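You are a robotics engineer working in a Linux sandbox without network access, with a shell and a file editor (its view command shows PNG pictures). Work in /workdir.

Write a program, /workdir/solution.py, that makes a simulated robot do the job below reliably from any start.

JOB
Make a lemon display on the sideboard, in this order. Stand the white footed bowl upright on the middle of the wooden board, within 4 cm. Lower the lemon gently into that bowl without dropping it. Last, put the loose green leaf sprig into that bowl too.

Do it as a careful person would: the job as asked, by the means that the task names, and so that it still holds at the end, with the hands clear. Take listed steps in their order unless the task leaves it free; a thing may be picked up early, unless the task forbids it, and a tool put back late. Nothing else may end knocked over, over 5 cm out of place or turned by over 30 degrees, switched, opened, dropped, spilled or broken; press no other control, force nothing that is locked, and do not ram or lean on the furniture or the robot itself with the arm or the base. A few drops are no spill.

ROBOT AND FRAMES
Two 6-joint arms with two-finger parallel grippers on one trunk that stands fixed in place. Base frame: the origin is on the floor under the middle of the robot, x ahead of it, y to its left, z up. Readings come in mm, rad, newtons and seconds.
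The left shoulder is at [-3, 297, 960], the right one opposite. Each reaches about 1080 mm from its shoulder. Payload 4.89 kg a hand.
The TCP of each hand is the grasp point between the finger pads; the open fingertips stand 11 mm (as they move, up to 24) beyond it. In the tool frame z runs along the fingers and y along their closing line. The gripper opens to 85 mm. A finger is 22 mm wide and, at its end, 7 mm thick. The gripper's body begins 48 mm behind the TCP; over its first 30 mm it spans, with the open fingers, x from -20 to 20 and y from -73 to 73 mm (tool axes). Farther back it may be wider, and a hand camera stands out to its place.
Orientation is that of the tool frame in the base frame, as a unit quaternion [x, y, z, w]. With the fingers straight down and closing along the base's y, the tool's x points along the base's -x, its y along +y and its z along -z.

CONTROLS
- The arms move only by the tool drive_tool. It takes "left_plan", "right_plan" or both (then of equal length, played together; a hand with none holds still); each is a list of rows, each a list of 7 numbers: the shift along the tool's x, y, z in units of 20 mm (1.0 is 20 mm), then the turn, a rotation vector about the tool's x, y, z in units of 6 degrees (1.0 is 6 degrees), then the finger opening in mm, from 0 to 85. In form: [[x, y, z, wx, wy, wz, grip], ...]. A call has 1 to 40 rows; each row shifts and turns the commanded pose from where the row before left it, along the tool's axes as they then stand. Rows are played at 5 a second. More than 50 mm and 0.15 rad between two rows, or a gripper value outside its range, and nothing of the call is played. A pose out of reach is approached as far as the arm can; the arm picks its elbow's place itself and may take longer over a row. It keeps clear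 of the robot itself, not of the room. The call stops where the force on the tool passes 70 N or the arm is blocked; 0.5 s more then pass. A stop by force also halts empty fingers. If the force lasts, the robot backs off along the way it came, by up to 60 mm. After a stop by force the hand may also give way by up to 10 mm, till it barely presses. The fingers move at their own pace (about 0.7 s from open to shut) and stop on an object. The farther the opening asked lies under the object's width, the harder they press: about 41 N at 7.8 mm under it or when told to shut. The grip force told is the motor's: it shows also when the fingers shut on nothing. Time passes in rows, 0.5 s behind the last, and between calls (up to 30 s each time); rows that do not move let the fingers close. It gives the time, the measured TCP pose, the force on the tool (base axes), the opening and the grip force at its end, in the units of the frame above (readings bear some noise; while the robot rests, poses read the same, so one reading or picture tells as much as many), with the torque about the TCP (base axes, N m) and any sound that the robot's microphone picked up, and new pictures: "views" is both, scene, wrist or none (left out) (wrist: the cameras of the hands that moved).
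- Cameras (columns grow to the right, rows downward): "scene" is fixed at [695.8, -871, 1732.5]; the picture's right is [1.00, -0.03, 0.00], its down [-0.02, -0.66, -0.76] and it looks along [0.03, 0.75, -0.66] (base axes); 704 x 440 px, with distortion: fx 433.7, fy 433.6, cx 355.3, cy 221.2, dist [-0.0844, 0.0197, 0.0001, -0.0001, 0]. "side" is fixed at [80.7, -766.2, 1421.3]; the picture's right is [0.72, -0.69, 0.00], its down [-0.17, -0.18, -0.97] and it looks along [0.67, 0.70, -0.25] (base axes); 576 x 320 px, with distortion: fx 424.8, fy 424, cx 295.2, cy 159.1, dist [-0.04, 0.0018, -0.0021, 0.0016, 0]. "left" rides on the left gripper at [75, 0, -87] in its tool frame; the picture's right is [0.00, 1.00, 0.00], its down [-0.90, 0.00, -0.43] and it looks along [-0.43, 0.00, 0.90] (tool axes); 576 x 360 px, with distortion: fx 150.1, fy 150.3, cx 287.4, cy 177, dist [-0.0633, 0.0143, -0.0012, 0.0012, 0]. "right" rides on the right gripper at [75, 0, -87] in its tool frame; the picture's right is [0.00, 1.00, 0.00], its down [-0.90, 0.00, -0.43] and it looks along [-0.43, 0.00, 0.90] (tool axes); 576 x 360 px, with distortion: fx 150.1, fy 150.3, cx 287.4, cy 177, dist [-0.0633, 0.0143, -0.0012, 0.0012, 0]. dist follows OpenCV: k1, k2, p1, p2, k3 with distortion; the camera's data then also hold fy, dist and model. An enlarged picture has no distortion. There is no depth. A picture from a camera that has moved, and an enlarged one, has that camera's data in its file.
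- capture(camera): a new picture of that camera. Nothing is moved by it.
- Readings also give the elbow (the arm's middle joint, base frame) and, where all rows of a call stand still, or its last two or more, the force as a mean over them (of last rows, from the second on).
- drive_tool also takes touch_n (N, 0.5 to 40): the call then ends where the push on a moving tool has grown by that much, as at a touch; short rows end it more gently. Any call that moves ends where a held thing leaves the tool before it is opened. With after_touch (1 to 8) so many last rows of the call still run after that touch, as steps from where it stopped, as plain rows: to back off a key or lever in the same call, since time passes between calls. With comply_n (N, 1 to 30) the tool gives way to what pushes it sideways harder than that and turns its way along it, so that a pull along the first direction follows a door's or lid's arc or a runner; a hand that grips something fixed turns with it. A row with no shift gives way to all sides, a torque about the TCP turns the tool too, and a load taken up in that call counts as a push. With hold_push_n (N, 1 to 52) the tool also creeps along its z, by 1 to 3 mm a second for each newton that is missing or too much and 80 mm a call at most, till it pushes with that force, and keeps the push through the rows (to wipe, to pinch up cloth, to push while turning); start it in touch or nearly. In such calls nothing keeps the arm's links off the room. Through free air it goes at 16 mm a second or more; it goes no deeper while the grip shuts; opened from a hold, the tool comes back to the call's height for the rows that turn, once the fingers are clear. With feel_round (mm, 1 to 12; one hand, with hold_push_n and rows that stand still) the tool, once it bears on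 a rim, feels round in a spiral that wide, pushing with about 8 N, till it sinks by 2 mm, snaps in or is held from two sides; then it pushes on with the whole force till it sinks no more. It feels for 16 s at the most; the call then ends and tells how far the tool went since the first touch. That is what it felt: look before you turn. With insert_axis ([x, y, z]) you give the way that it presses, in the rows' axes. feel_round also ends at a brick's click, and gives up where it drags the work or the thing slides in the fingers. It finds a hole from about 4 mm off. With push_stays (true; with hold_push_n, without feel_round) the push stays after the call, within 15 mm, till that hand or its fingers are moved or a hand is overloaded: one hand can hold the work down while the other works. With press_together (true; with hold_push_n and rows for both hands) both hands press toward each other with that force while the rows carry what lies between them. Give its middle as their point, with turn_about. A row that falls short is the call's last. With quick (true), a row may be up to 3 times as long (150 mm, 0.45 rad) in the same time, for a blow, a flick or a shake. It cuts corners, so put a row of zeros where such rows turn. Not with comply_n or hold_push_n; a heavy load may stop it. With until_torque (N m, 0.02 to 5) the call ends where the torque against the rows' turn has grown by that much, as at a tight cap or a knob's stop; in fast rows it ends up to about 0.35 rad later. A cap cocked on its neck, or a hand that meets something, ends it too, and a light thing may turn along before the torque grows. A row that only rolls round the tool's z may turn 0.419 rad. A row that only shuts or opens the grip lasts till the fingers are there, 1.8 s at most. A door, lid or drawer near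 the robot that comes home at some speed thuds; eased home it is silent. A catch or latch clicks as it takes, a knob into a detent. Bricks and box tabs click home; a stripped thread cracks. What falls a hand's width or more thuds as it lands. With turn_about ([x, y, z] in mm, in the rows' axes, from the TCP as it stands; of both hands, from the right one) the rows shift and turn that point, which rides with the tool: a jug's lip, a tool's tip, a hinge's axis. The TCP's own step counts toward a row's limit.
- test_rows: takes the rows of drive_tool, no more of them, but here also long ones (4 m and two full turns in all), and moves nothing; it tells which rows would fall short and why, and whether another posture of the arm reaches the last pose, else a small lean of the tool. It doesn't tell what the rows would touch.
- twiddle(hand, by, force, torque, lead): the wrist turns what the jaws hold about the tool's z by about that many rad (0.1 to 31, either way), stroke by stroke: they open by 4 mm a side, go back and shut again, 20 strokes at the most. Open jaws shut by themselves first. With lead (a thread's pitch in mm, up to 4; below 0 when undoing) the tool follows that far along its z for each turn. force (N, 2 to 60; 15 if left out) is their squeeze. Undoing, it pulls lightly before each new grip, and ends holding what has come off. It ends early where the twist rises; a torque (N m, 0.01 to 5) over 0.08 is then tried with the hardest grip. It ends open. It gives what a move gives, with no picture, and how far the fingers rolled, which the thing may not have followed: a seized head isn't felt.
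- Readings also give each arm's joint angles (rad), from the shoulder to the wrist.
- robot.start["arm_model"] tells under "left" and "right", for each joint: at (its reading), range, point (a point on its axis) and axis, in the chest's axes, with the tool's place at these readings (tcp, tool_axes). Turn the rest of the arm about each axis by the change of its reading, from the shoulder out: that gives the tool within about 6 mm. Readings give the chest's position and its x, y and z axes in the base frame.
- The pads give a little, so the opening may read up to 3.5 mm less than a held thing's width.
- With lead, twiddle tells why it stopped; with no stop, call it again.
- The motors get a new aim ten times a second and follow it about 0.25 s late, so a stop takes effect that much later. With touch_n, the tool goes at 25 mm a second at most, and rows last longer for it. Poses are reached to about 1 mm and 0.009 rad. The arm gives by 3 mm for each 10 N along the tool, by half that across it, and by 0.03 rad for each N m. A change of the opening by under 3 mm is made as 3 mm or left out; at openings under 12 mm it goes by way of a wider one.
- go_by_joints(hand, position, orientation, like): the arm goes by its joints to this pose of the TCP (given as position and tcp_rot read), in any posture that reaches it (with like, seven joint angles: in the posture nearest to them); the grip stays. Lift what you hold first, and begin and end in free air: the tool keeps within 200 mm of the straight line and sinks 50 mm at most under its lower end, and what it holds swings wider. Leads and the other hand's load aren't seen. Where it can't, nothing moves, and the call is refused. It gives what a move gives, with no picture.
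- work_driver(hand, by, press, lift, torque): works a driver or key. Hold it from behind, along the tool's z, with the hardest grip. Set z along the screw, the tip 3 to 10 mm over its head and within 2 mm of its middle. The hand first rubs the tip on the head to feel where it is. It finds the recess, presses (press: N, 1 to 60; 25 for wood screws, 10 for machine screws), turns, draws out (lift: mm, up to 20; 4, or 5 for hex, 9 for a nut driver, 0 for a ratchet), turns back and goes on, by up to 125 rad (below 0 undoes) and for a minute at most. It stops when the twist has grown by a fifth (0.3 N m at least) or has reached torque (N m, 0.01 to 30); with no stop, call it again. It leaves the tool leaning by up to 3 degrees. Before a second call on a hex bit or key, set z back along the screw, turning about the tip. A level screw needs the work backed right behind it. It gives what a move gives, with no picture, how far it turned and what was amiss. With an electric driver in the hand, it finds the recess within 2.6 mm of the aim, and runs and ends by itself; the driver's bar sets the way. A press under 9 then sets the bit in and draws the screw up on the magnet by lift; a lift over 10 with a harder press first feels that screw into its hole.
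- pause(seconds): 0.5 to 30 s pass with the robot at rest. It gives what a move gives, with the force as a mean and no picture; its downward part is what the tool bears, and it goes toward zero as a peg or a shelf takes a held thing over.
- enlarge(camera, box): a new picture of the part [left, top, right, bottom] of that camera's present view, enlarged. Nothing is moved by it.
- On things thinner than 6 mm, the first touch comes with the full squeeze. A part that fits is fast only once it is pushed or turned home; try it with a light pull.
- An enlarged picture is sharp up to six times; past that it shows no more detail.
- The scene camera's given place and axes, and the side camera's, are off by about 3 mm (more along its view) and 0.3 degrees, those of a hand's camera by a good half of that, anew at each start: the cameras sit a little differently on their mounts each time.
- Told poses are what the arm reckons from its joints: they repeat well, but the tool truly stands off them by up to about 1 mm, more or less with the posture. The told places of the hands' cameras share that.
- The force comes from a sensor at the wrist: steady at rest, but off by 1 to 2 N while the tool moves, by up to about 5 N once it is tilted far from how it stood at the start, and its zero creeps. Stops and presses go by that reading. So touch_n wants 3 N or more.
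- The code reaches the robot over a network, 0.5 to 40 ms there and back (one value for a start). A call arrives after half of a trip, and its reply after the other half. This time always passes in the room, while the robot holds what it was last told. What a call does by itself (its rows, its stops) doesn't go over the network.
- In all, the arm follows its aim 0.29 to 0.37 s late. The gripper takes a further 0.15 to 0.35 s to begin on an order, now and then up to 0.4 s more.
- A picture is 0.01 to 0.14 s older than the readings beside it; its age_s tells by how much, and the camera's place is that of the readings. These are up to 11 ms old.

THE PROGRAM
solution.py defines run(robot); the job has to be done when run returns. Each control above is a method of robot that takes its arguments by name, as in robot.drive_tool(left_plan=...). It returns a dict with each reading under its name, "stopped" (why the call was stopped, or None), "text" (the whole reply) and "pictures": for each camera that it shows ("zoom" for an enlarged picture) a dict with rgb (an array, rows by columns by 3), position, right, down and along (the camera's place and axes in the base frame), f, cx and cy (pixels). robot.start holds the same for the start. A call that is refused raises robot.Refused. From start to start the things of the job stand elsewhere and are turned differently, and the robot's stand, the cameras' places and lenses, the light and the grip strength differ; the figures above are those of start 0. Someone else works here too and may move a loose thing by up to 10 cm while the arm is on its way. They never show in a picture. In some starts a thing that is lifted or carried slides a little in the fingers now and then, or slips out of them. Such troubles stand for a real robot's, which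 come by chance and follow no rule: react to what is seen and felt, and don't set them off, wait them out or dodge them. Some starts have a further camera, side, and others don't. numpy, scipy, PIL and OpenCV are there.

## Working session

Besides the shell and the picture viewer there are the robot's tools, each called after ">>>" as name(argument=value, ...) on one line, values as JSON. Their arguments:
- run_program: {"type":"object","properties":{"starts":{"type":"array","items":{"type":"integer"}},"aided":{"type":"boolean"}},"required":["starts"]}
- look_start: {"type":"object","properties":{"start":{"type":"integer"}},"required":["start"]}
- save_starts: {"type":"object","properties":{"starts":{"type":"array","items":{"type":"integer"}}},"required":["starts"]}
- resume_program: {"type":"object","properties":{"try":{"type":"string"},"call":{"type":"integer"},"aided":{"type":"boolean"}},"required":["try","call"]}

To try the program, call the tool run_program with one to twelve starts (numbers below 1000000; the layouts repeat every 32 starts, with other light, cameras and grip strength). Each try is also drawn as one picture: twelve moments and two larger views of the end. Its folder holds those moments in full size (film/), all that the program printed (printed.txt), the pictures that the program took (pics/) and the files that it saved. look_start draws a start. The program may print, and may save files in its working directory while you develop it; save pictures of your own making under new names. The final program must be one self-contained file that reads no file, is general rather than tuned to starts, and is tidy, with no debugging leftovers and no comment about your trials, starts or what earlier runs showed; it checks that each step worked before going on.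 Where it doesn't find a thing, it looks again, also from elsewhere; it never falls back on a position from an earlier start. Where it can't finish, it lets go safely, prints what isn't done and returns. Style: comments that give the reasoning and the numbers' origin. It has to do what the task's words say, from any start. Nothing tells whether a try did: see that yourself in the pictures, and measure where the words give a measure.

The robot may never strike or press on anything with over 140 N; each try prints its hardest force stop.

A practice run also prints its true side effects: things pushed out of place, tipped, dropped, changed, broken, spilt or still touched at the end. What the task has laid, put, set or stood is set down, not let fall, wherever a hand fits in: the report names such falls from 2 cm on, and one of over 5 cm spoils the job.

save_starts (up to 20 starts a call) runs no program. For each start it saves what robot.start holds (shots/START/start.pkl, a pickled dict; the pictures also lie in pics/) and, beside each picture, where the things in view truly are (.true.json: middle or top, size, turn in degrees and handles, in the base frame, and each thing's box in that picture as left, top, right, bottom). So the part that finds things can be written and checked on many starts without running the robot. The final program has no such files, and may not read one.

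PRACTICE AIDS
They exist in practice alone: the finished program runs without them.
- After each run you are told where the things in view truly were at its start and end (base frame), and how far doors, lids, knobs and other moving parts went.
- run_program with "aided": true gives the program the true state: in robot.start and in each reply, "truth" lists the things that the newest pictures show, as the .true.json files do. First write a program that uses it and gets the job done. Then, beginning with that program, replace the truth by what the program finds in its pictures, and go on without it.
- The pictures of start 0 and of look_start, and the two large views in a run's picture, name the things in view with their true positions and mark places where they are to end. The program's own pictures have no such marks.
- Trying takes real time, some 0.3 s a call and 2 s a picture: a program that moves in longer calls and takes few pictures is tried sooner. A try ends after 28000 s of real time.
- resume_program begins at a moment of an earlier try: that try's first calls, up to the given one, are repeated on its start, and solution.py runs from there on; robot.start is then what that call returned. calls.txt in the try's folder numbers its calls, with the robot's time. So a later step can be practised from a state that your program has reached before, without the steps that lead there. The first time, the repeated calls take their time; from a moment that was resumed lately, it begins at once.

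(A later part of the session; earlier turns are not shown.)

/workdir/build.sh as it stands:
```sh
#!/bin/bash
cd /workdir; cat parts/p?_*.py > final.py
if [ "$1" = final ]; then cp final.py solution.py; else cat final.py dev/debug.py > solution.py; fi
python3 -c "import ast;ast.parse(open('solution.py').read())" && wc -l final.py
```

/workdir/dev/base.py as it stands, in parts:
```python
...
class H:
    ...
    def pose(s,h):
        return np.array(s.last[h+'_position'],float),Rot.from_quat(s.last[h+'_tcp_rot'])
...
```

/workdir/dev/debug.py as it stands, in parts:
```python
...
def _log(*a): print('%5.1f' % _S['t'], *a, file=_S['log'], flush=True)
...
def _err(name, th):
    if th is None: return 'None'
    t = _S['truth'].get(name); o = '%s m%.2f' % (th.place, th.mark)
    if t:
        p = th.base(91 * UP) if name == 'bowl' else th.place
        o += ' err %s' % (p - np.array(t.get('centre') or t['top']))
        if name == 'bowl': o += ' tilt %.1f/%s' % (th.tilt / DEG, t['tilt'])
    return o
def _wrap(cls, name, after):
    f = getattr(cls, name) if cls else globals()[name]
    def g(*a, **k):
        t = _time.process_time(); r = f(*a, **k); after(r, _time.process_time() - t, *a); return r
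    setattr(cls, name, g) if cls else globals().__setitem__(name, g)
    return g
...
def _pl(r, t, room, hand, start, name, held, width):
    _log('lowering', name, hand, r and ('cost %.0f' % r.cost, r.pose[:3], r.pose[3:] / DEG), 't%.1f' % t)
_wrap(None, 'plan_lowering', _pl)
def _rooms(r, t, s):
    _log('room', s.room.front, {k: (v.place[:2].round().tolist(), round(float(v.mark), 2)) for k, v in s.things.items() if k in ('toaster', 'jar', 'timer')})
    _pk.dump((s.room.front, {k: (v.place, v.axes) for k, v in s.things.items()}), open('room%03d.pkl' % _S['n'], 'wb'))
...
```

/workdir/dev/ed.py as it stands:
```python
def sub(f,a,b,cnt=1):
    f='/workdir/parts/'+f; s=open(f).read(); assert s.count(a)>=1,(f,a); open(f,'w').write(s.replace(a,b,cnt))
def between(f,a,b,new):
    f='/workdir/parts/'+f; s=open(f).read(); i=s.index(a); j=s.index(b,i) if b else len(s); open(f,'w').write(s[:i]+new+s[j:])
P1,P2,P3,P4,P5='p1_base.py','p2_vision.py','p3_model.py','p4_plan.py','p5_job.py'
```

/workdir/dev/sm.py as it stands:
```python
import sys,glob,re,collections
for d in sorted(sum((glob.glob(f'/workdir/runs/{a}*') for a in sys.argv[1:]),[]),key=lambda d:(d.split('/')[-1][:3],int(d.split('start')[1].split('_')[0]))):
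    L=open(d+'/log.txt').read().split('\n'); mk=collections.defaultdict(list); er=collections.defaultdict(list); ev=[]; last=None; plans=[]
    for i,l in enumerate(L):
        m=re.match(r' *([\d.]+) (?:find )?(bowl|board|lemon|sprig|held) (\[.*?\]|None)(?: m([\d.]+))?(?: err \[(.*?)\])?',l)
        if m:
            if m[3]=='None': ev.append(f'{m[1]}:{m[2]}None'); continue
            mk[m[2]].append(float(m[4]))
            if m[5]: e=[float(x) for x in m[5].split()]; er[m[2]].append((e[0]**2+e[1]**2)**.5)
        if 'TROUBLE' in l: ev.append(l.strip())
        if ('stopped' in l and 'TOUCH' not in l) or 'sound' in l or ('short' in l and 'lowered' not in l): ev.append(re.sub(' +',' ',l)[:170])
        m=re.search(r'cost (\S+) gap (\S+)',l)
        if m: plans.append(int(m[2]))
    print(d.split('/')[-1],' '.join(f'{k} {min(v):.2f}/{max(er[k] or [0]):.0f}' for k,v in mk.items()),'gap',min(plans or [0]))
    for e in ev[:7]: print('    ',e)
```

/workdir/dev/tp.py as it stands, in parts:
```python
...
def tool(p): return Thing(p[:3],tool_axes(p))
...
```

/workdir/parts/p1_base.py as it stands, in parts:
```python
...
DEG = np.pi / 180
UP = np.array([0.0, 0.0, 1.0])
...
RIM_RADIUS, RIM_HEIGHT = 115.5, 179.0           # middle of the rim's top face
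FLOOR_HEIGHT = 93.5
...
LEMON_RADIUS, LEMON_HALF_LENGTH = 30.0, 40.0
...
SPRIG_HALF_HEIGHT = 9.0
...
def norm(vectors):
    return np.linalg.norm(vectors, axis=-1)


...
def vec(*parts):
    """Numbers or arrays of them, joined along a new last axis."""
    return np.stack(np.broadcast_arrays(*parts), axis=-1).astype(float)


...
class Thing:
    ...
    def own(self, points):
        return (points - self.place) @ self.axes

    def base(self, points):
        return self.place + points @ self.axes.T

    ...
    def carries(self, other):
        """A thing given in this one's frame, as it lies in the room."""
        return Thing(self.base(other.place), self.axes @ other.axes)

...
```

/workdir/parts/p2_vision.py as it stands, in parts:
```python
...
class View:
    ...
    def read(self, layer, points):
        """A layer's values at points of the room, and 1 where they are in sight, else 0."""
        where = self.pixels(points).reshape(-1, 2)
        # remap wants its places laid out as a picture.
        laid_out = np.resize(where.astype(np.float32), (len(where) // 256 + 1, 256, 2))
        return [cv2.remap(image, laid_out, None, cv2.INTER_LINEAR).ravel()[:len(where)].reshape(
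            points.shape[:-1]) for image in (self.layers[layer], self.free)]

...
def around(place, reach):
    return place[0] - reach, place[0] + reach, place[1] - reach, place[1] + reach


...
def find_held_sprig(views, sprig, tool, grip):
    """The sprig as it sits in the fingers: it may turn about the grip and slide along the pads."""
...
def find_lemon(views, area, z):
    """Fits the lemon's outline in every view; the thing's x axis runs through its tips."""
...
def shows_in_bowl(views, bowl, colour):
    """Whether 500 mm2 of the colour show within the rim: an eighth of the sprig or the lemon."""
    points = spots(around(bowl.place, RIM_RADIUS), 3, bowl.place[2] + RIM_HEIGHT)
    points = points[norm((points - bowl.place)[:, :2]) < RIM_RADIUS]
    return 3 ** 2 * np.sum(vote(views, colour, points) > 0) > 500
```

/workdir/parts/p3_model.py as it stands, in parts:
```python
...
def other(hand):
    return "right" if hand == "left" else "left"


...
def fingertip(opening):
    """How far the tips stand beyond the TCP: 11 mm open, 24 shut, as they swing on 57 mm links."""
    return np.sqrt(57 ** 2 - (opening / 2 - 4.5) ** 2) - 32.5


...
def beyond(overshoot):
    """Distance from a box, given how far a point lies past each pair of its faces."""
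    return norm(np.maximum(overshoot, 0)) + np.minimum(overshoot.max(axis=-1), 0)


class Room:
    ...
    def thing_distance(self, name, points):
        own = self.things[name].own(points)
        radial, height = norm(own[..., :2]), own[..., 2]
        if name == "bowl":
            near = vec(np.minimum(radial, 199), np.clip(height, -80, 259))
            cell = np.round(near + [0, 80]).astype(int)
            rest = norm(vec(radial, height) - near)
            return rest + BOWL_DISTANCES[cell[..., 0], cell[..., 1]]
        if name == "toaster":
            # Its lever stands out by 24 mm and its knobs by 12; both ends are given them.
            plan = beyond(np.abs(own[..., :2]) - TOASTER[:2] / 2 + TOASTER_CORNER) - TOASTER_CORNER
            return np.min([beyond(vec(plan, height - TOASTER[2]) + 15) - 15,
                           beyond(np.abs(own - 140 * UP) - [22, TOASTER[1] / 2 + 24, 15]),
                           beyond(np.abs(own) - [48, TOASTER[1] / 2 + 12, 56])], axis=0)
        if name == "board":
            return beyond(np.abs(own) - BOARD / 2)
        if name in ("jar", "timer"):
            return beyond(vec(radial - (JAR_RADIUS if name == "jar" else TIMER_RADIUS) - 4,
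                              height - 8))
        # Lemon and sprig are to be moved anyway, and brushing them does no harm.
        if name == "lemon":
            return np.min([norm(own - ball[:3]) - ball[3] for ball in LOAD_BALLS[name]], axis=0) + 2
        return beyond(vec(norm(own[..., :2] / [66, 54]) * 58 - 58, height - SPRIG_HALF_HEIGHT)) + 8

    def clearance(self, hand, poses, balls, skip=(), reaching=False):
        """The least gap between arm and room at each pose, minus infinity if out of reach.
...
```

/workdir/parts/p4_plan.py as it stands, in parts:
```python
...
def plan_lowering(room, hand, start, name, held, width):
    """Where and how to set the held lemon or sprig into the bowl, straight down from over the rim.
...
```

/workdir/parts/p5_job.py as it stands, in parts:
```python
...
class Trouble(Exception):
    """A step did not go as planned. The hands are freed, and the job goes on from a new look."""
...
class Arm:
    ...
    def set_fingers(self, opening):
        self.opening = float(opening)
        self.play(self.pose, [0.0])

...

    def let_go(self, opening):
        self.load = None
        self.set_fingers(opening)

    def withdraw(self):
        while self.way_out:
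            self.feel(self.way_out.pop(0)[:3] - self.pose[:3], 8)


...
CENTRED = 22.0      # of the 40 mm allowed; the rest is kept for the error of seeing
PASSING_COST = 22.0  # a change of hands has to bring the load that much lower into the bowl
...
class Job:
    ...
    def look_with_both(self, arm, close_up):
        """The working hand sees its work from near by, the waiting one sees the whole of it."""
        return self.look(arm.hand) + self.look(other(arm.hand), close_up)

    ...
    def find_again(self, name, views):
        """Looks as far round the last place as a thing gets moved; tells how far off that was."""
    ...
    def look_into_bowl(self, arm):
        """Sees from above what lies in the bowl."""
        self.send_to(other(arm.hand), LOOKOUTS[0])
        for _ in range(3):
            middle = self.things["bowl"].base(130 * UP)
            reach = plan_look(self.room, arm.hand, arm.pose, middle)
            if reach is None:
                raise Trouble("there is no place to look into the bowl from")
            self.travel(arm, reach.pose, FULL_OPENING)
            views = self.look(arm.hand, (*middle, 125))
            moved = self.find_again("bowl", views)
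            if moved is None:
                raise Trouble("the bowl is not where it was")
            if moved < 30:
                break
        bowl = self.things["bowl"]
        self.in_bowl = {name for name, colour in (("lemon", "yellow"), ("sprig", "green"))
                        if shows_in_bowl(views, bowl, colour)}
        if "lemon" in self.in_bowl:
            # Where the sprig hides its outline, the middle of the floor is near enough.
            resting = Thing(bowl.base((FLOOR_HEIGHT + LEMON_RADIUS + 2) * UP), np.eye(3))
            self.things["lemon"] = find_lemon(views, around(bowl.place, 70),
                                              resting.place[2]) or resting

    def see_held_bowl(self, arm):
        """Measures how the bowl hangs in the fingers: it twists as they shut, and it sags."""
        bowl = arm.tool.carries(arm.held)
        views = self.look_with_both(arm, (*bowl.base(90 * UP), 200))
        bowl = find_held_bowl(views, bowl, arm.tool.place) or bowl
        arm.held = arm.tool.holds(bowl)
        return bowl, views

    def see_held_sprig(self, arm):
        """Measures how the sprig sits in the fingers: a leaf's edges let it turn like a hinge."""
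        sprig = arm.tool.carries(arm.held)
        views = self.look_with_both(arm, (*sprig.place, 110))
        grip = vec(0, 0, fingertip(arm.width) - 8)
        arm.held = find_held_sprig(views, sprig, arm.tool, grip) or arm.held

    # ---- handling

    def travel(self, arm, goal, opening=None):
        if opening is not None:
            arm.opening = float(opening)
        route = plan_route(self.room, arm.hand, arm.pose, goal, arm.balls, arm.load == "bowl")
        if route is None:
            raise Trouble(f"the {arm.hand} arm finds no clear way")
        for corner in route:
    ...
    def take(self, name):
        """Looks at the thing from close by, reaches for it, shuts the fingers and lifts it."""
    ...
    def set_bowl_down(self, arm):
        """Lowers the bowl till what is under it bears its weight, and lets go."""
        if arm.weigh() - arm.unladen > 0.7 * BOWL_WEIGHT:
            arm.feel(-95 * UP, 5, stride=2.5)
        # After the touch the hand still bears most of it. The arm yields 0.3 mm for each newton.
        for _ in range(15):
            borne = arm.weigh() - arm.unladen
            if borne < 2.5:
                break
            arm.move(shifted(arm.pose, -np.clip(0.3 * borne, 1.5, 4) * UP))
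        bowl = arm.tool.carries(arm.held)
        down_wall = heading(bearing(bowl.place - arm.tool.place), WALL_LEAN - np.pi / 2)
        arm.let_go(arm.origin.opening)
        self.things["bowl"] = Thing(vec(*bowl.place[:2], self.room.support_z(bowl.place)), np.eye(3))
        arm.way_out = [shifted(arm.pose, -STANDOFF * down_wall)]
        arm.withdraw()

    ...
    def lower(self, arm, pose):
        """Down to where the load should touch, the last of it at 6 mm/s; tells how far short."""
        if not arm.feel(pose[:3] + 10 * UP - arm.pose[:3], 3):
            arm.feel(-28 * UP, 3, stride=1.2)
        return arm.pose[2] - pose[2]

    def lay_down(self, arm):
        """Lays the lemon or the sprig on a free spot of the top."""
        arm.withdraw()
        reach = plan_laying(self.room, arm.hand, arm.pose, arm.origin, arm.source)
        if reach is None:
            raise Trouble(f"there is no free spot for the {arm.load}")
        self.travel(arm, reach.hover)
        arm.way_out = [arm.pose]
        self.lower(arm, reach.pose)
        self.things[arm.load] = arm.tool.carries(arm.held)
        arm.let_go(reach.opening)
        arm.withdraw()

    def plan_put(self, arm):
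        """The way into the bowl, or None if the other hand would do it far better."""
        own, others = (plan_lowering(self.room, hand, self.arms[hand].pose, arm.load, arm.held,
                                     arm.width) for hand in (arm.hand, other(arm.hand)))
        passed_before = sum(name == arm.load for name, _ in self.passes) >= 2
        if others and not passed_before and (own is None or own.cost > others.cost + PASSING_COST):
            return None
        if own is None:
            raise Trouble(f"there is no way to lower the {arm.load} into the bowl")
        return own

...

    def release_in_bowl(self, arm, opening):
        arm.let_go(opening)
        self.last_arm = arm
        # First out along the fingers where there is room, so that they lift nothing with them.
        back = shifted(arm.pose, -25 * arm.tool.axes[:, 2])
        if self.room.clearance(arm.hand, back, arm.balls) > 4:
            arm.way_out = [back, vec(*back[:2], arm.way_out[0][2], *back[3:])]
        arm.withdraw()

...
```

View /workdir/v.png

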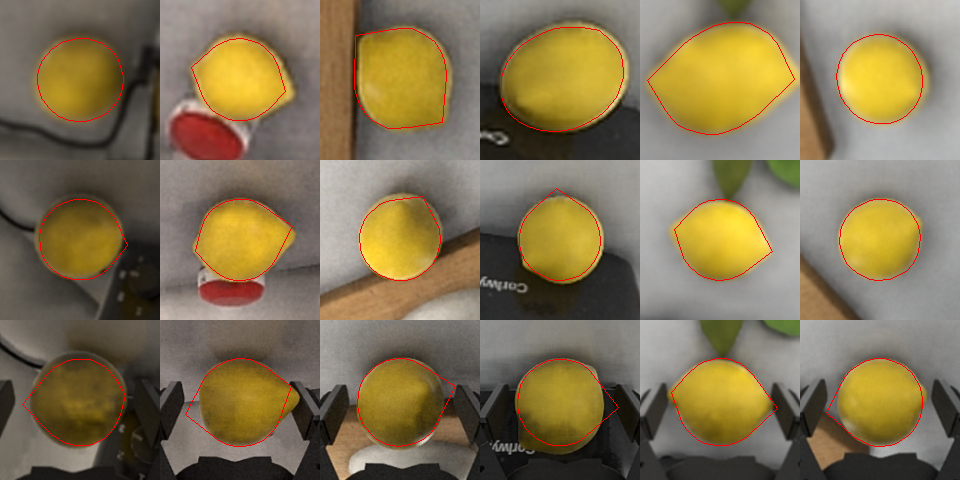

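```bash
cd /workdir/dev && python3 - <<'E'
from ed import *
between(P5,'    def plan_put(self, arm):','    def release_in_bowl','''    def plan_put(self, arm, hand):
        return plan_lowering(self.room, hand, self.arms[hand].pose, arm.load, arm.held, arm.width)

    def put_in(self, name):
        """Carries the lemon or the sprig over the bowl, and lets go once it is down in it."""
        arm = self.take(name)
        # A bowl that stands far over on the other side is better left to the other hand.
        reach, better = self.plan_put(arm, arm.hand), self.plan_put(arm, other(arm.hand))
        if (better and (reach is None or reach.cost > better.cost + PASSING_COST)
                and sum(passed == name for passed, _ in self.passes) < 2):
            self.passes.append((name, better.hand))
            return self.lay_down(arm)

        # The first round only gets a look from over the bowl. After a touch that comes too early
        # the load is lifted and measured anew, and a little more is then let pass.
        for allowed in (None, 8, 16, 28):
            if reach is None:
                raise Trouble(f"there is no way to lower the {name} into the bowl")
            self.travel(arm, reach.hover)
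            if allowed:
                arm.way_out = [arm.pose]
                if self.lower(arm, reach.pose) < allowed:
                    return self.release_in_bowl(arm, reach.opening)
                arm.withdraw()
            self.look_from_over_bowl(arm)
            reach = self.plan_put(arm, arm.hand)
        raise Trouble(f"the {name} met something before it was down in the bowl")

''')
between(P5,'    def see_held_sprig(self, arm):','    # ---- handling','''    def look_from_over_bowl(self, arm):
        """Before a load is lowered: where bowl and lemon are, and how a sprig sits in the grip."""
        views = self.look_with_both(arm, (*self.things["bowl"].base(RIM_HEIGHT * UP), 180))
        moved = self.find_again("bowl", views)
        if moved is None or moved > CENTRED:
            raise Trouble("the bowl is not where it was")
        if arm.load == "sprig":
            self.find_lemon_in_bowl(views[:1])
            grip = vec(0, 0, fingertip(arm.width) - 8)
            arm.held = find_held_sprig(views, arm.tool.carries(arm.held), arm.tool, grip) or arm.held

''')
between(P5,'''        bowl = self.things["bowl"]
        self.in_bowl = {name''','    def see_held_bowl','''        self.in_bowl = {name for name, colour in (("lemon", "yellow"), ("sprig", "green"))
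                        if shows_in_bowl(views, self.things["bowl"], colour)}
        if "lemon" in self.in_bowl:
            self.find_lemon_in_bowl(views)

    def find_lemon_in_bowl(self, views):
        """Where the sprig hides too much of its outline, it is taken to lie where it last did."""
        floor = self.things["bowl"].base(FLOOR_HEIGHT * UP)
        lemon = find_lemon(views, around(floor, 70), floor[2] + LEMON_RADIUS + 1)
        self.things["lemon"] = lemon or self.things["lemon"]

''')
sub(P5,'''        self.things[arm.load] = arm.tool.carries(arm.held)
        arm.let_go(reach.opening)
''','''        self.let_go(arm, reach.opening)
''')
sub(P5,'''        arm.let_go(opening)
        self.last_arm = arm
''','''        self.let_go(arm, opening)
        self.last_arm = arm
''')
sub(P5,'''    def lay_down(self, arm):''','''    def let_go(self, arm, opening):
        self.things[arm.load] = arm.tool.carries(arm.held)
        arm.load = None
        arm.set_fingers(opening)

    def lay_down(self, arm):''')
between(P5,'    def let_go(self, opening):','    def withdraw','')
sub(P5,'''        arm.let_go(arm.origin.opening)
        self.things["bowl"] = Thing''','''        self.let_go(arm, arm.origin.opening)
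        self.things["bowl"] = Thing''')
sub(P5,'''                arm.let_go(arm.origin.opening)
''','''                arm.set_fingers(arm.origin.opening)
''')
sub(P3,'''        return beyond(vec(norm(own[..., :2] / [66, 54]) * 58 - 58, height - SPRIG_HALF_HEIGHT)) + 8''',
'''        return beyond(vec(norm(own[..., :2] / [66, 54]) * 58 - 58,
                          np.abs(height) - SPRIG_HALF_HEIGHT)) + 8''')
sub(P5,'''        if self.room.clearance(arm.hand, back, arm.balls) > 4:''','''        if self.room.clearance(arm.hand, back, arm.balls, ["lemon", "sprig"]) > 4:''')
s=open('debug.py').read()
s=s.replace("_log('lowering', name, hand, r and ('cost %.0f' % r.cost, r.pose[:3], r.pose[3:] / DEG), 't%.1f' % t)","_log('lowering', name, hand, r and 'cost %.0f %s %s' % (r.cost, r.pose[:3], r.pose[3:] / DEG))")
s=s.replace("def _rooms(","_wrap(Job, 'find_lemon_in_bowl', lambda r, t, s, *a: _log('inlemon', _err('lemon', s.things.get('lemon'))))\ndef _rooms(",1)
open('debug.py','w').write(s)
s=open('sm.py').read()
s=s.replace("        m=re.search(r'cost (\\S+) gap","        m=re.search(r'lowered short (\\S+)',l)\n        if m: low.append(m[1])\n        m=re.search(r'cost (\\S+) gap").replace("plans=[]","plans=[]; low=[]").replace("'gap',min(plans or [0]))","'gap',min(plans or [0]),'low',*low)")
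open('sm.py','w').write(s)
E
cd .. && ./build.sh
```

```text
1438 final.py
```

>>> run_program(starts=[1,13,17,18,20,21,22,23,25,26,27,28], aided=true)

```text
start 1: the program ran to its end; ended at 654 s after 304 calls; force stops 0; side effects: none; picture: runs/015_start1/film.png
truly, at the start (base frame, mm): footed bowl middle [1022.0, -456.0, 1005.0], turned -1.0 degrees; chopping board top [866.0, -125.0, 936.0], turned 91.0 degrees; lemon middle [881.0, 130.0, 942.0], turned 163.0 degrees; leaf sprig middle [721.0, 274.0, 921.0], turned -16.0 degrees
truly, at the end (base frame, mm): footed bowl middle [863.0, -132.0, 1027.0], turned -1.0 degrees; chopping board top [866.0, -125.0, 936.0], turned 91.0 degrees; lemon middle [886.0, -159.0, 1060.0], turned -105.0 degrees; leaf sprig middle [838.0, -138.0, 1074.0], turned 142.0 degrees; wooden board middle [866.0, -125.0, 925.0], turned 91.0 degrees; lid middle [1100.0, -160.0, 1081.0], turned 0.0 degrees; glass storage jar middle [1100.0, -160.0, 996.0], turned 0.0 degrees; dial middle [1100.0, 100.0, 962.0], turned to 0.0 degrees (shut 0.0, open 355.0); kitchen timer middle [1100.0, 100.0, 931.0], turned 0.0 degrees
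truly, parts that move: right sideboard drawer slides from 0 (shut) to 330 (open) mm: 0 at the start, 0 to 0 on the way, 0 at the end; dial turns from 0 (shut) to 355 (open) degrees: 0 at the start, 0 to 0 on the way, 0 at the end; toaster cancel button slides from 0 (shut) to 2 (open) mm: -0 at the start, -0 to -0 on the way, -0 at the end; toaster browning dial turns from 0 (shut) to 250 (open) degrees: 100 at the start, 100 to 100 on the way, 100 at the end; toaster lever slides from 0 (shut) to 76 (open) mm: -0 at the start, -0 to -0 on the way, -0 at the end; left sideboard drawer slides from 0 (shut) to 330 (open) mm: 0 at the start, 0 to 0 on the way, 0 at the end
Looking again, as the bowl is not where it was.
Looking again, as the bowl is not where it was.
Looking again, as the bowl is not where it was.
Looking again, as the bowl is not where it was.
Not done: the leaf sprig is not in the bowl.
time 653.5 calls 304

start 13: the program ran to its end; ended at 232 s after 112 calls; force stops 0; side effects: none; picture: runs/015_start13/film.png
truly, at the start (base frame, mm): footed bowl middle [730.0, -472.0, 1005.0], turned 0.0 degrees; chopping board top [705.0, -82.0, 936.0], turned -104.0 degrees; lemon middle [870.0, 154.0, 943.0], turned 173.0 degrees; leaf sprig middle [700.0, 353.0, 921.0], turned 125.0 degrees
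truly, at the end (base frame, mm): footed bowl middle [706.0, -81.0, 1027.0], turned -1.0 degrees; chopping board top [705.0, -82.0, 936.0], turned -104.0 degrees; lemon middle [671.0, -58.0, 1060.0], turned -142.0 degrees; leaf sprig middle [720.0, -96.0, 1043.0], turned -93.0 degrees
truly, parts that move: right sideboard drawer slides from 0 (shut) to 330 (open) mm: 0 at the start, 0 to 0 on the way, 0 at the end; dial turns from 0 (shut) to 355 (open) degrees: 0 at the start, 0 to 0 on the way, 0 at the end; toaster browning dial turns from 0 (shut) to 250 (open) degrees: 100 at the start, 100 to 100 on the way, 100 at the end; toaster cancel button slides from 0 (shut) to 2 (open) mm: -0 at the start, -0 to -0 on the way, -0 at the end; toaster lever slides from 0 (shut) to 76 (open) mm: -0 at the start, -0 to -0 on the way, -0 at the end; left sideboard drawer slides from 0 (shut) to 330 (open) mm: 0 at the start, 0 to 0 on the way, 0 at the end
Done: the bowl stands 4 mm from the board's middle, with the lemon and the sprig in it.
time 231.2 calls 112

start 17: the program ran to its end; ended at 213 s after 114 calls; force stops 0; side effects: none; picture: runs/015_start17/film.png
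truly, at the start (base frame, mm): footed bowl middle [841.0, -400.0, 1005.0], turned 7.0 degrees; chopping board top [799.0, -90.0, 936.0], turned 0.0 degrees; lemon middle [812.0, 373.0, 943.0], turned 81.0 degrees; leaf sprig middle [695.0, 256.0, 921.0], turned 85.0 degrees
truly, at the end (base frame, mm): footed bowl middle [801.0, -89.0, 1027.0], turned 4.0 degrees; lemon middle [805.0, -131.0, 1061.0], turned -114.0 degrees; leaf sprig middle [777.0, -73.0, 1061.0], turned -86.0 degrees
truly, parts that move: right sideboard drawer slides from 0 (shut) to 330 (open) mm: 0 at the start, 0 to 0 on the way, 0 at the end; toaster cancel button slides from 0 (shut) to 2 (open) mm: -0 at the start, -0 to -0 on the way, -0 at the end; toaster browning dial turns from 0 (shut) to 250 (open) degrees: 100 at the start, 100 to 100 on the way, 100 at the end; toaster lever slides from 0 (shut) to 76 (open) mm: -0 at the start, -0 to -0 on the way, -0 at the end; left sideboard drawer slides from 0 (shut) to 330 (open) mm: 0 at the start, 0 to 0 on the way, 0 at the end; dial turns from 0 (shut) to 355 (open) degrees: 0 at the start, 0 to 0 on the way, 0 at the end
Done: the bowl stands 4 mm from the board's middle, with the lemon and the sprig in it.
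time 212.8 calls 114

start 18: the program ran to its end; ended at 230 s after 114 calls; force stops 0; side effects: none; picture: runs/015_start18/film.png
truly, at the start (base frame, mm): footed bowl middle [915.0, -295.0, 1005.0], turned 93.0 degrees; chopping board top [778.0, 124.0, 936.0], turned 168.0 degrees; lemon middle [870.0, 304.0, 942.0], turned 159.0 degrees; leaf sprig middle [664.0, 437.0, 921.0], turned -4.0 degrees
truly, at the end (base frame, mm): footed bowl middle [781.0, 126.0, 1027.0], turned 90.0 degrees; chopping board top [778.0, 124.0, 936.0], turned 168.0 degrees; lemon middle [743.0, 98.0, 1059.0], turned 140.0 degrees; leaf sprig middle [802.0, 128.0, 1043.0], turned -25.0 degrees
truly, parts that move: right sideboard drawer slides from 0 (shut) to 330 (open) mm: 0 at the start, 0 to 0 on the way, 0 at the end; dial turns from 0 (shut) to 355 (open) degrees: 0 at the start, 0 to 0 on the way, 0 at the end; toaster lever slides from 0 (shut) to 76 (open) mm: -0 at the start, -0 to -0 on the way, -0 at the end; toaster browning dial turns from 0 (shut) to 250 (open) degrees: 100 at the start, 100 to 100 on the way, 100 at the end; left sideboard drawer slides from 0 (shut) to 330 (open) mm: 0 at the start, 0 to 0 on the way, 0 at the end; toaster cancel button slides from 0 (shut) to 2 (open) mm: -0 at the start, -0 to -0 on the way, -0 at the end
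Done: the bowl stands 5 mm from the board's middle, with the lemon and the sprig in it.
time 229.4 calls 114

start 20: the program ran to its end; ended at 308 s after 154 calls; force stops 0; side effects: none; picture: runs/015_start20/film.png
truly, at the start (base frame, mm): footed bowl middle [784.0, -355.0, 1005.0], turned 139.0 degrees; chopping board top [774.0, 30.0, 936.0], turned 90.0 degrees; lemon middle [931.0, 233.0, 942.0], turned 114.0 degrees; leaf sprig middle [786.0, 375.0, 921.0], turned -7.0 degrees
truly, at the end (base frame, mm): footed bowl middle [776.0, 21.0, 1027.0], turned 149.0 degrees; chopping board top [774.0, 30.0, 936.0], turned 90.0 degrees; lemon middle [773.0, -4.0, 1060.0], turned -132.0 degrees; leaf sprig middle [742.0, 43.0, 1059.0], turned -108.0 degrees
truly, parts that move: right sideboard drawer slides from 0 (shut) to 330 (open) mm: 0 at the start, 0 to 0 on the way, 0 at the end; dial turns from 0 (shut) to 355 (open) degrees: 0 at the start, 0 to 0 on the way, 0 at the end; toaster browning dial turns from 0 (shut) to 250 (open) degrees: 100 at the start, 100 to 100 on the way, 100 at the end; toaster lever slides from 0 (shut) to 76 (open) mm: -0 at the start, -0 to -0 on the way, -0 at the end; left sideboard drawer slides from 0 (shut) to 330 (open) mm: 0 at the start, 0 to 0 on the way, 0 at the end; toaster cancel button slides from 0 (shut) to 2 (open) mm: -0 at the start, -0 to -0 on the way, -0 at the end
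Looking again, as the bowl is not where it was.
Done: the bowl stands 10 mm from the board's middle, with the lemon and the sprig in it.
time 307.7 calls 154

start 21: the program ran to its end; ended at 214 s after 106 calls; force stops 0; side effects: none; picture: runs/015_start21/film.png
truly, at the start (base frame, mm): footed bowl middle [845.0, -390.0, 1005.0], turned 177.0 degrees; chopping board top [832.0, -93.0, 936.0], turned 9.0 degrees; lemon middle [961.0, 296.0, 943.0], turned 5.0 degrees; leaf sprig middle [728.0, 175.0, 921.0], turned 146.0 degrees
truly, at the end (base frame, mm): footed bowl middle [839.0, -91.0, 1027.0], turned 171.0 degrees; lemon middle [809.0, -101.0, 1060.0], turned -76.0 degrees; leaf sprig middle [795.0, -64.0, 1069.0], turned -114.0 degrees
truly, parts that move: right sideboard drawer slides from 0 (shut) to 330 (open) mm: 0 at the start, 0 to 0 on the way, 0 at the end; dial turns from 0 (shut) to 355 (open) degrees: 0 at the start, 0 to 0 on the way, 0 at the end; toaster cancel button slides from 0 (shut) to 2 (open) mm: -0 at the start, -0 to -0 on the way, -0 at the end; toaster browning dial turns from 0 (shut) to 250 (open) degrees: 100 at the start, 100 to 100 on the way, 100 at the end; toaster lever slides from 0 (shut) to 76 (open) mm: -0 at the start, -0 to -0 on the way, -0 at the end; left sideboard drawer slides from 0 (shut) to 330 (open) mm: 0 at the start, 0 to 0 on the way, 0 at the end
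Done: the bowl stands 4 mm from the board's middle, with the lemon and the sprig in it.
time 213.2 calls 106

start 22: the program ran to its end; ended at 212 s after 112 calls; force stops 0; side effects: none; picture: runs/015_start22/film.png
truly, at the start (base frame, mm): footed bowl middle [797.0, -366.0, 1005.0], turned -78.0 degrees; chopping board top [664.0, -20.0, 936.0], turned 90.0 degrees; lemon middle [805.0, 295.0, 943.0], turned 111.0 degrees; leaf sprig middle [689.0, 417.0, 921.0], turned -124.0 degrees
truly, at the end (base frame, mm): footed bowl middle [671.0, -25.0, 1027.0], turned -73.0 degrees; chopping board top [664.0, -20.0, 936.0], turned 90.0 degrees; lemon middle [696.0, -38.0, 1061.0], turned -90.0 degrees; leaf sprig middle [651.0, -2.0, 1056.0], turned -131.0 degrees
truly, parts that move: right sideboard drawer slides from 0 (shut) to 330 (open) mm: 0 at the start, 0 to 0 on the way, 0 at the end; toaster lever slides from 0 (shut) to 76 (open) mm: -0 at the start, -0 to -0 on the way, -0 at the end; toaster cancel button slides from 0 (shut) to 2 (open) mm: -0 at the start, -0 to -0 on the way, -0 at the end; toaster browning dial turns from 0 (shut) to 250 (open) degrees: 100 at the start, 100 to 100 on the way, 100 at the end; dial turns from 0 (shut) to 355 (open) degrees: 0 at the start, 0 to 0 on the way, 0 at the end; left sideboard drawer slides from 0 (shut) to 330 (open) mm: 0 at the start, 0 to 0 on the way, 0 at the end
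Done: the bowl stands 7 mm from the board's middle, with the lemon and the sprig in it.
time 211.8 calls 112

start 23: the program ran to its end; ended at 260 s after 139 calls; force stops 0; side effects: leaf sprig was let fall 2 cm into its place; picture: runs/015_start23/film.png
truly, at the start (base frame, mm): footed bowl middle [917.0, -353.0, 1005.0], turned 162.0 degrees; chopping board top [760.0, -5.0, 936.0], turned 90.0 degrees; lemon middle [904.0, 339.0, 942.0], turned 21.0 degrees; leaf sprig middle [735.0, 493.0, 921.0], turned 73.0 degrees
truly, at the end (base frame, mm): footed bowl middle [768.0, -7.0, 1027.0], turned 166.0 degrees; lemon middle [778.0, 30.0, 1060.0], turned -36.0 degrees; leaf sprig middle [769.0, -30.0, 1043.0], turned -135.0 degrees
truly, parts that move: right sideboard drawer slides from 0 (shut) to 330 (open) mm: 0 at the start, 0 to 0 on the way, 0 at the end; toaster cancel button slides from 0 (shut) to 2 (open) mm: -0 at the start, -0 to -0 on the way, -0 at the end; toaster browning dial turns from 0 (shut) to 250 (open) degrees: 100 at the start, 100 to 100 on the way, 100 at the end; toaster lever slides from 0 (shut) to 76 (open) mm: -0 at the start, -0 to -0 on the way, -0 at the end; dial turns from 0 (shut) to 355 (open) degrees: 0 at the start, 0 to 0 on the way, 0 at the end; left sideboard drawer slides from 0 (shut) to 330 (open) mm: 0 at the start, 0 to 0 on the way, 0 at the end
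Done: the bowl stands 4 mm from the board's middle, with the lemon and the sprig in it.
time 259.4 calls 139

start 25: the program ran to its end; ended at 221 s after 109 calls; force stops 0; side effects: none; picture: runs/015_start25/film.png
truly, at the start (base frame, mm): footed bowl middle [957.0, -331.0, 1005.0], turned 118.0 degrees; chopping board top [787.0, 47.0, 936.0], turned -25.0 degrees; lemon middle [875.0, 438.0, 943.0], turned 62.0 degrees; leaf sprig middle [660.0, 544.0, 921.0], turned 111.0 degrees
truly, at the end (base frame, mm): footed bowl middle [790.0, 39.0, 1027.0], turned 114.0 degrees; chopping board top [787.0, 47.0, 936.0], turned -25.0 degrees; lemon middle [825.0, 22.0, 1061.0], turned -87.0 degrees; leaf sprig middle [761.0, 38.0, 1048.0], turned -56.0 degrees
truly, parts that move: right sideboard drawer slides from 0 (shut) to 330 (open) mm: 0 at the start, 0 to 0 on the way, 0 at the end; dial turns from 0 (shut) to 355 (open) degrees: 0 at the start, 0 to 0 on the way, 0 at the end; toaster browning dial turns from 0 (shut) to 250 (open) degrees: 100 at the start, 100 to 100 on the way, 100 at the end; toaster lever slides from 0 (shut) to 76 (open) mm: -0 at the start, -0 to -0 on the way, -0 at the end; left sideboard drawer slides from 0 (shut) to 330 (open) mm: 0 at the start, 0 to 0 on the way, 0 at the end
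Done: the bowl stands 6 mm from the board's middle, with the lemon and the sprig in it.
time 220.7 calls 109

start 26: the program ran to its end; ended at 384 s after 226 calls; force stops 0; side effects: none; picture: runs/015_start26/film.png
truly, at the start (base frame, mm): footed bowl middle [952.0, -337.0, 1005.0], turned 82.0 degrees; chopping board top [794.0, 45.0, 936.0], turned 85.0 degrees; lemon middle [644.0, 568.0, 943.0], turned 41.0 degrees; leaf sprig middle [717.0, 350.0, 921.0], turned -172.0 degrees
truly, at the end (base frame, mm): footed bowl middle [797.0, 46.0, 1027.0], turned 106.0 degrees; chopping board top [794.0, 45.0, 936.0], turned 85.0 degrees; lemon middle [823.0, 90.0, 1060.0], turned -62.0 degrees; leaf sprig middle [792.0, 38.0, 1040.0], turned -155.0 degrees
truly, parts that move: right sideboard drawer slides from 0 (shut) to 330 (open) mm: 0 at the start, 0 to 0 on the way, 0 at the end; dial turns from 0 (shut) to 355 (open) degrees: 0 at the start, 0 to 0 on the way, 0 at the end; toaster lever slides from 0 (shut) to 76 (open) mm: -0 at the start, -0 to -0 on the way, -0 at the end; left sideboard drawer slides from 0 (shut) to 330 (open) mm: 0 at the start, 0 to 0 on the way, 0 at the end; toaster browning dial turns from 0 (shut) to 250 (open) degrees: 100 at the start, 100 to 100 on the way, 100 at the end; toaster cancel button slides from 0 (shut) to 2 (open) mm: -0 at the start, -0 to -0 on the way, -0 at the end
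Looking again, as the bowl is not in the fingers.
Looking again, as the bowl is not in the fingers.
Looking again, as the bowl is not in the fingers.
Looking again, as the bowl is not in the fingers.
Done: the bowl stands 1 mm from the board's middle, with the lemon and the sprig in it.
time 383.6 calls 226

start 27: the program ran to its end; ended at 201 s after 107 calls; force stops 0; side effects: none; picture: runs/015_start27/film.png
truly, at the start (base frame, mm): footed bowl middle [861.0, -372.0, 1005.0], turned 93.0 degrees; chopping board top [731.0, -2.0, 936.0], turned -103.0 degrees; lemon middle [846.0, 304.0, 942.0], turned 63.0 degrees; leaf sprig middle [690.0, 461.0, 921.0], turned 56.0 degrees
truly, at the end (base frame, mm): footed bowl middle [734.0, -11.0, 1027.0], turned 88.0 degrees; lemon middle [772.0, -31.0, 1060.0], turned -124.0 degrees; leaf sprig middle [704.0, -4.0, 1055.0], turned 121.0 degrees
truly, parts that move: right sideboard drawer slides from 0 (shut) to 330 (open) mm: 0 at the start, 0 to 0 on the way, 0 at the end; toaster cancel button slides from 0 (shut) to 2 (open) mm: -0 at the start, -0 to -0 on the way, -0 at the end; toaster browning dial turns from 0 (shut) to 250 (open) degrees: 100 at the start, 100 to 100 on the way, 100 at the end; dial turns from 0 (shut) to 355 (open) degrees: 0 at the start, 0 to 0 on the way, 0 at the end; toaster lever slides from 0 (shut) to 76 (open) mm: -0 at the start, -0 to -0 on the way, -0 at the end; left sideboard drawer slides from 0 (shut) to 330 (open) mm: 0 at the start, 0 to 0 on the way, 0 at the end
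Done: the bowl stands 8 mm from the board's middle, with the lemon and the sprig in it.
time 200.9 calls 107

start 28: the program ran to its end; ended at 223 s after 117 calls; force stops 0; side effects: none; picture: runs/015_start28/film.png
truly, at the start (base frame, mm): footed bowl middle [1036.0, -259.0, 1005.0], turned -36.0 degrees; chopping board top [763.0, 119.0, 936.0], turned 91.0 degrees; lemon middle [1014.0, 413.0, 942.0], turned 13.0 degrees; leaf sprig middle [798.0, 488.0, 921.0], turned 21.0 degrees
truly, at the end (base frame, mm): footed bowl middle [754.0, 120.0, 1027.0], turned -40.0 degrees; chopping board top [763.0, 119.0, 936.0], turned 91.0 degrees; lemon middle [755.0, 148.0, 1059.0], turned 8.0 degrees; leaf sprig middle [733.0, 92.0, 1050.0], turned -179.0 degrees
truly, parts that move: right sideboard drawer slides from 0 (shut) to 330 (open) mm: 0 at the start, 0 to 0 on the way, 0 at the end; toaster lever slides from 0 (shut) to 76 (open) mm: -0 at the start, -0 to -0 on the way, -0 at the end; dial turns from 0 (shut) to 355 (open) degrees: 0 at the start, 0 to 0 on the way, 0 at the end; left sideboard drawer slides from 0 (shut) to 330 (open) mm: 0 at the start, 0 to 0 on the way, 0 at the end; toaster cancel button slides from 0 (shut) to 2 (open) mm: -0 at the start, -0 to -0 on the way, -0 at the end; toaster browning dial turns from 0 (shut) to 250 (open) degrees: 100 at the start, 100 to 100 on the way, 100 at the end
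Done: the bowl stands 13 mm from the board's middle, with the lemon and the sprig in it.
time 222.6 calls 117
```

```bash
cd /workdir && python3 dev/sm.py 015 | cut -c1-170; grep -h -B4 "TROUBLE" runs/015_start{1,20}/log.txt | grep "find bowl" | cut -c1-120; grep -B9 -A3 TROUBLE runs/015_start26/log.txt | cut -c1-130 | head -48
```

```text
015_start1 bowl 0.36/12 board 0.75/6 lemon 0.52/7 sprig 0.63/3 held 0.50/4 gap 1 low -0.7 1.5 -0.2 0.7 0.5 5.6 0.1 2.1
     177.6:bowlNone
     177.6 TROUBLE the bowl is not where it was
     260.4:bowlNone
     260.4 TROUBLE the bowl is not where it was
     344.2:bowlNone
     344.2 TROUBLE the bowl is not where it was
     427.5:bowlNone
015_start13 bowl 0.36/10 board 0.47/5 lemon 0.55/4 sprig 0.65/2 gap 10 low 3.6 1.1
     29.0:heldNone
     38.1:heldNone
015_start17 bowl 0.43/9 board 0.65/5 lemon 0.67/4 sprig 0.68/3 held 0.48/5 gap 10 low 7.3 -6.9
015_start18 bowl 0.53/9 board 0.59/5 lemon 0.57/7 sprig 0.64/3 held 0.56/6 gap 5 low 2.7 -0.2
015_start20 bowl 0.44/8 board 0.61/8 lemon 0.51/4 sprig 0.63/2 held 0.46/6 gap 7 low 1.3 4.6 -6.9
     123.5:bowlNone
     123.5 TROUBLE the bowl is not where it was
015_start21 bowl 0.38/8 board 0.62/5 lemon 0.63/5 sprig 0.62/4 held 0.46/6 gap 7 low 2.6 -1.9
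015_start22 bowl 0.47/6 board 0.55/4 sprig 0.65/2 lemon 0.61/2 held 0.51/4 gap 8 low 5.6 -8.2
015_start23 bowl 0.37/12 board 0.58/6 lemon 0.58/1 sprig 0.61/1 held 0.41/21 gap 7 low 4.1 14.2 16.4 16.5
015_start25 bowl 0.47/8 board 0.56/7 lemon 0.56/5 sprig 0.67/5 held 0.58/4 gap 10 low 4.6 -14.9
     100.9 #54 l 1 [878. 433. 944.] F [-2. -0. 1.] w 62.7 0.1 stopped in row 1 (left hand): the held thing left the tool 
015_start26 bowl 0.48/8 board 0.62/9 lemon 0.74/3 sprig 0.46/10 held 0.38/7 gap 9 low 4.9 23.3 17.2 15.7
     25.1:bowlNone
     42.6 TROUBLE the bowl is not in the fingers
     78.0 TROUBLE the bowl is not in the fingers
     114.4 TROUBLE the bowl is not in the fingers
     149.0 TROUBLE the bowl is not in the fingers
015_start27 bowl 0.49/5 board 0.62/6 sprig 0.62/3 lemon 0.58/3 held 0.42/3 gap 6 low 6.0 5.1
     24.1:bowlNone
     100.1 #55 l 1 [843. 306. 943.] F [-0. 0. -0.] w 60.7 0.1 stopped in row 1 (left hand): the held thing left the tool 
015_start28 bowl 0.44/8 board 0.56/7 lemon 0.60/5 sprig 0.64/3 held 0.36/7 gap 7 low 4.7 13.5 15.6
177.6 find bowl None t0.3
260.4 find bowl None t0.3
344.2 find bowl None t0.3
427.5 find bowl None t0.2
123.5 find bowl None t0.2
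 28.2   #15 r 1  [ 856. -388. 1055.] F [5. 1. 4.] w 7.3 21.8  
 30.1   #16 r 5  [ 854. -390. 1100.] F [  1.   0. -13.] w 10.1 20.6  
 31.2   #17 weigh -0.13 -12.35
 31.2 held [ 934. -337.  967.] m0.38 err [-7.  2.  9.] tilt 2.0/1 | guess [ 946. -338.  960.] m1.00 err [ 2. -2.  3.] tilt 0.4/1 t
 31.2 board [795.  36. 925.] m0.81 err [  1.  -9. -11.]
 31.2 plan [ 715.  -17. 1096.] [ 16.   9. -60.] open 0 cost 4 gap 131 t0.0
 40.0   #21 r 27  [ 714.  -18. 1096.] F [  0.  -0. -12.] w 14.8 19.5  
 40.0 held [795.  30. 944.] m0.58 err [-0. -3. -2.] tilt 3.0/4 | guess [794.  37. 962.] m1.00 err [-5.  4. 16.] tilt 1.6/4 t1.3
 42.6   #25 r 2  [ 714.  -18. 1109.] F [  0.  -0. -12.] w 20.4 17.3  
 42.6 TROUBLE the bowl is not in the fingers
 43.9   #26 r 1  [ 715.  -17. 1109.] F [-1. -1. -5.] w 44.5 0.5  
 49.4   #27 r 20  [ 598. -380. 1371.] F [ 0. -0.  1.] w 85.1 0.0  
 49.4 find bowl [763. -10. 936.] m0.58 err [-2. -4.  0.] tilt 0.0/0 t3.7
--
 64.5   #36 r 2  [ 721. -128. 1164.] F [ 0. -0. -0.] w 44.5 0.1  
 69.1   #37 r 20 4 [ 728. -106. 1077.] F [ 0.  0. -0.] w 44.0 0.0  
 69.1 find bowl [764. -12. 936.] m0.55 err [-1. -6.  0.] tilt 0.0/0 t0.2
 70.8   #41 weigh 0.04 -0.38
 72.2   #42 r 1  [ 728. -105. 1078.] F [3. 3. 1.] w 8.1 21.8  
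 74.2   #43 r 5  [ 727. -108. 1124.] F [  0.  -0. -13.] w 11.5 20.5  
 75.3   #44 weigh 0.06 -13.01
 75.3 held [752. -21. 979.] m0.64 err [-6. -2.  4.] tilt 4.7/4 | guess [759.  -6. 983.] m1.00 err [-2.  5.  9.] tilt 0.5/4 t1.2
 78.0   #48 r 3  [ 728. -108. 1100.] F [  0.   0. -12.] w 23.2 16.1  
 78.0 TROUBLE the bowl is not in the fingers
 79.3   #49 r 1  [ 728. -107. 1100.] F [ 1.  0. -0.] w 44.5 0.1  
 83.3   #50 r 17  [ 600. -379. 1370.] F [ 0. -0.  1.] w 85.1 0.1  
 83.3 find bowl [759. -18. 936.] m0.58 err [-2. -4.  0.] tilt 0.0/0 t3.3
--
102.1 find bowl [759. -18. 936.] m0.57 err [-2. -4.  0.] tilt 0.0/0 t0.2
103.8   #64 weigh -0.11 0.07
105.8   #65 r 1  [ 725. -114. 1076.] F [4. 3. 1.] w 8.1 22.4  
107.7   #66 r 5  [ 724. -116. 1124.] F [  0.   0. -13.] w 10.1 20.7  
108.9   #67 weigh 0.21 -12.96
108.9 held [750. -24. 985.] m0.61 err [-6. -4.  4.] tilt 1.7/1 | guess [756. -15. 983.] m1.00 err [-2.  2.  2.] tilt 0.4/1 t1.3
111.9   #71 r 3  [ 724. -116. 1098.] F [  0.   1. -13.] w 15.1 19.5  
111.9 held [752. -23. 954.] m0.64 err [-3.  1.  5.] tilt 2.4/4 | guess [751. -19. 963.] m1.00 err [-5.  1. 14.] tilt 0.5/4 t1.2
114.4   #75 r 2  [ 724. -116. 1101.] F [  0.   1. -13.] w 24.1 15.9  
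114.4 TROUBLE the bowl is not in the fingers
115.6   #76 r 1  [ 725. -116. 1102.] F [ 0. -3. -3.] w 44.8 1.5  
119.7   #77 r 17  [ 600. -378. 1370.] F [1. 0. 1.] w 84.8 0.1  
119.7 find bowl [752. -30. 936.] m0.60 err [-2. -4.  0.] tilt 0.0/0 t3.5
--
134.3   #86 r 2  [ 709. -146. 1164.] F [ 0. -0. -0.] w 44.5 0.1  
138.9   #87 r 20 4 [ 717. -125. 1075.] F [ 0. -0. -0.] w 44.5 0.0  
138.9 find bowl [752. -31. 936.] m0.60 err [-2. -5.  0.] tilt 0.0/0 t0.2
140.6   #91 weigh -0.06 0.12
142.0   #92 r 1  [ 716. -124. 1076.] F [3. 4. 2.] w 7.6 21.3  
144.0   #93 r 5  [ 716. -126. 1123.] F [  0.   0. -13.] w 10.1 20.9  
```

```bash
cd /workdir && cat > dev/bw.py <<'E'
import sys,glob,re
for d in sorted(sum((glob.glob(f'/workdir/runs/{a}*') for a in sys.argv[1:]),[])):
    o=[];on=False
    for l in open(d+'/log.txt'):
        m=re.search(r'#\d+ r .*\] F.* w (\S+) (\S+)',l)
        if m and float(m[1])<35 and float(m[2])>8:
            o.append(m[1] if on else f'| {m[2]}N {m[1]}'); on=True
        elif m:
            if on and not 'all' in sys.argv: break
            on=False
        m=re.search(r'held .*tilt (\S+) \|',l)
        if m and on: o.append('(t'+m[1]+')')
    print(d.split('/')[-1],*o)
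E
python3 dev/bw.py 013_start{10,7,24,14} 014 015 | sort -k3 | cut -c1-150
```

```text
015_start26 | 21.8N 7.3 10.1 (t2.0/1) 14.8 (t3.0/4) 20.4
013_start10 | 22.4N 7.6 10.0 (t0.5/1) 10.8 (t0.6/1) 10.8 (t1.0/2) 8.9 8.9
015_start23 | 22.9N 4.7 6.8 (t1.8/1) 6.8 (t0.9/2) 6.8 (t2.4/2) 6.8 (t2.0/2) 6.8 6.8 6.5 6.5 6.5
015_start18 | 26.3N 6.8 8.0 (t0.6/0) 8.0 8.0 (t1.1/1) 8.0 (t1.2/1) 8.0 8.0
015_start27 | 26.8N 5.5 6.7 (t1.4/1) 6.7 6.7 (t1.1/1) 6.7 6.7 6.7
015_start21 | 28.2N 6.5 7.5 (t1.1/1) 7.5 (t0.6/1) 7.5 7.5
015_start22 | 28.7N 4.9 7.6 (t0.8/1) 7.6 (t0.2/1) 7.3 7.3 7.3
013_start7 | 30.3N 4.9 7.3 (t1.7/1) 7.6 (t1.0/1) 7.3 7.3 7.3
015_start20 | 31.0N 5.7 6.0 (t1.5/1) 5.7 5.7 (t1.4/1) 5.7 5.7
015_start25 | 31.7N 5.3 7.6 (t0.8/1) 7.6 7.6 (t0.6/1) 7.2 7.2
013_start24 | 32.8N 7.8 8.5 (t1.1/1) 8.5 8.5 (t1.7/1) 8.5 (t1.9/1) 8.5 8.5 8.5
013_start14 | 34.8N 7.6 8.0 (t0.9/1) 8.0 8.0 (t0.6/1) 8.0 (t0.1/1) 8.0 (t0.1/1) 8.0 8.0
014_start1 | 35.8N 7.5 7.5 (t1.4/1) 7.5 (t1.1/1) 7.5 7.5 7.5
015_start1 | 35.8N 7.5 8.3 (t1.1/0) 8.3 (t1.4/0) 8.3 8.3
015_start17 | 36.4N 4.8 6.5 (t1.1/0) 6.5 6.5 (t1.0/0) 6.5 (t1.5/0) 6.5 6.5
015_start28 | 39.0N 7.3 7.3 (t4.8/3) 7.3 (t0.5/1) 7.3 (t0.5/1) 7.3 7.3 7.3
015_start13 | 39.7N 5.2 5.6 5.6 5.6 5.6 5.6
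014_start29 | 41.5N 4.8 5.3 (t4.3/2) 5.3 (t0.3/2) 5.3 (t2.0/2) 5.3 (t1.0/2) 4.8 4.8 4.8 4.8 4.8
014_start2 | 42.5N 6.3 6.3 (t3.2/2) 6.3 (t0.4/1) 6.3 6.3 (t1.4/1) 6.3 (t1.2/1) 6.3 6.3 6.3 6.3
014_start16 | 42.5N 6.8 7.1 (t1.8/1) 7.1 7.1 (t2.1/1) 7.1 (t2.0/1) 7.1 7.1
014_start19 | 42.6N 5.2 5.6 (t1.0/1) 5.6 (t1.3/1) 5.6 5.6
014_start11 | 42.8N 7.7 7.7 (t2.5/1) 7.7 (t3.0/2) 7.7 (t0.4/1) 7.7 7.7 (t3.5/1) 7.7 (t0.5/3) 7.7 (t0.2/3) 7.7 7.7 7.7 7.7
```

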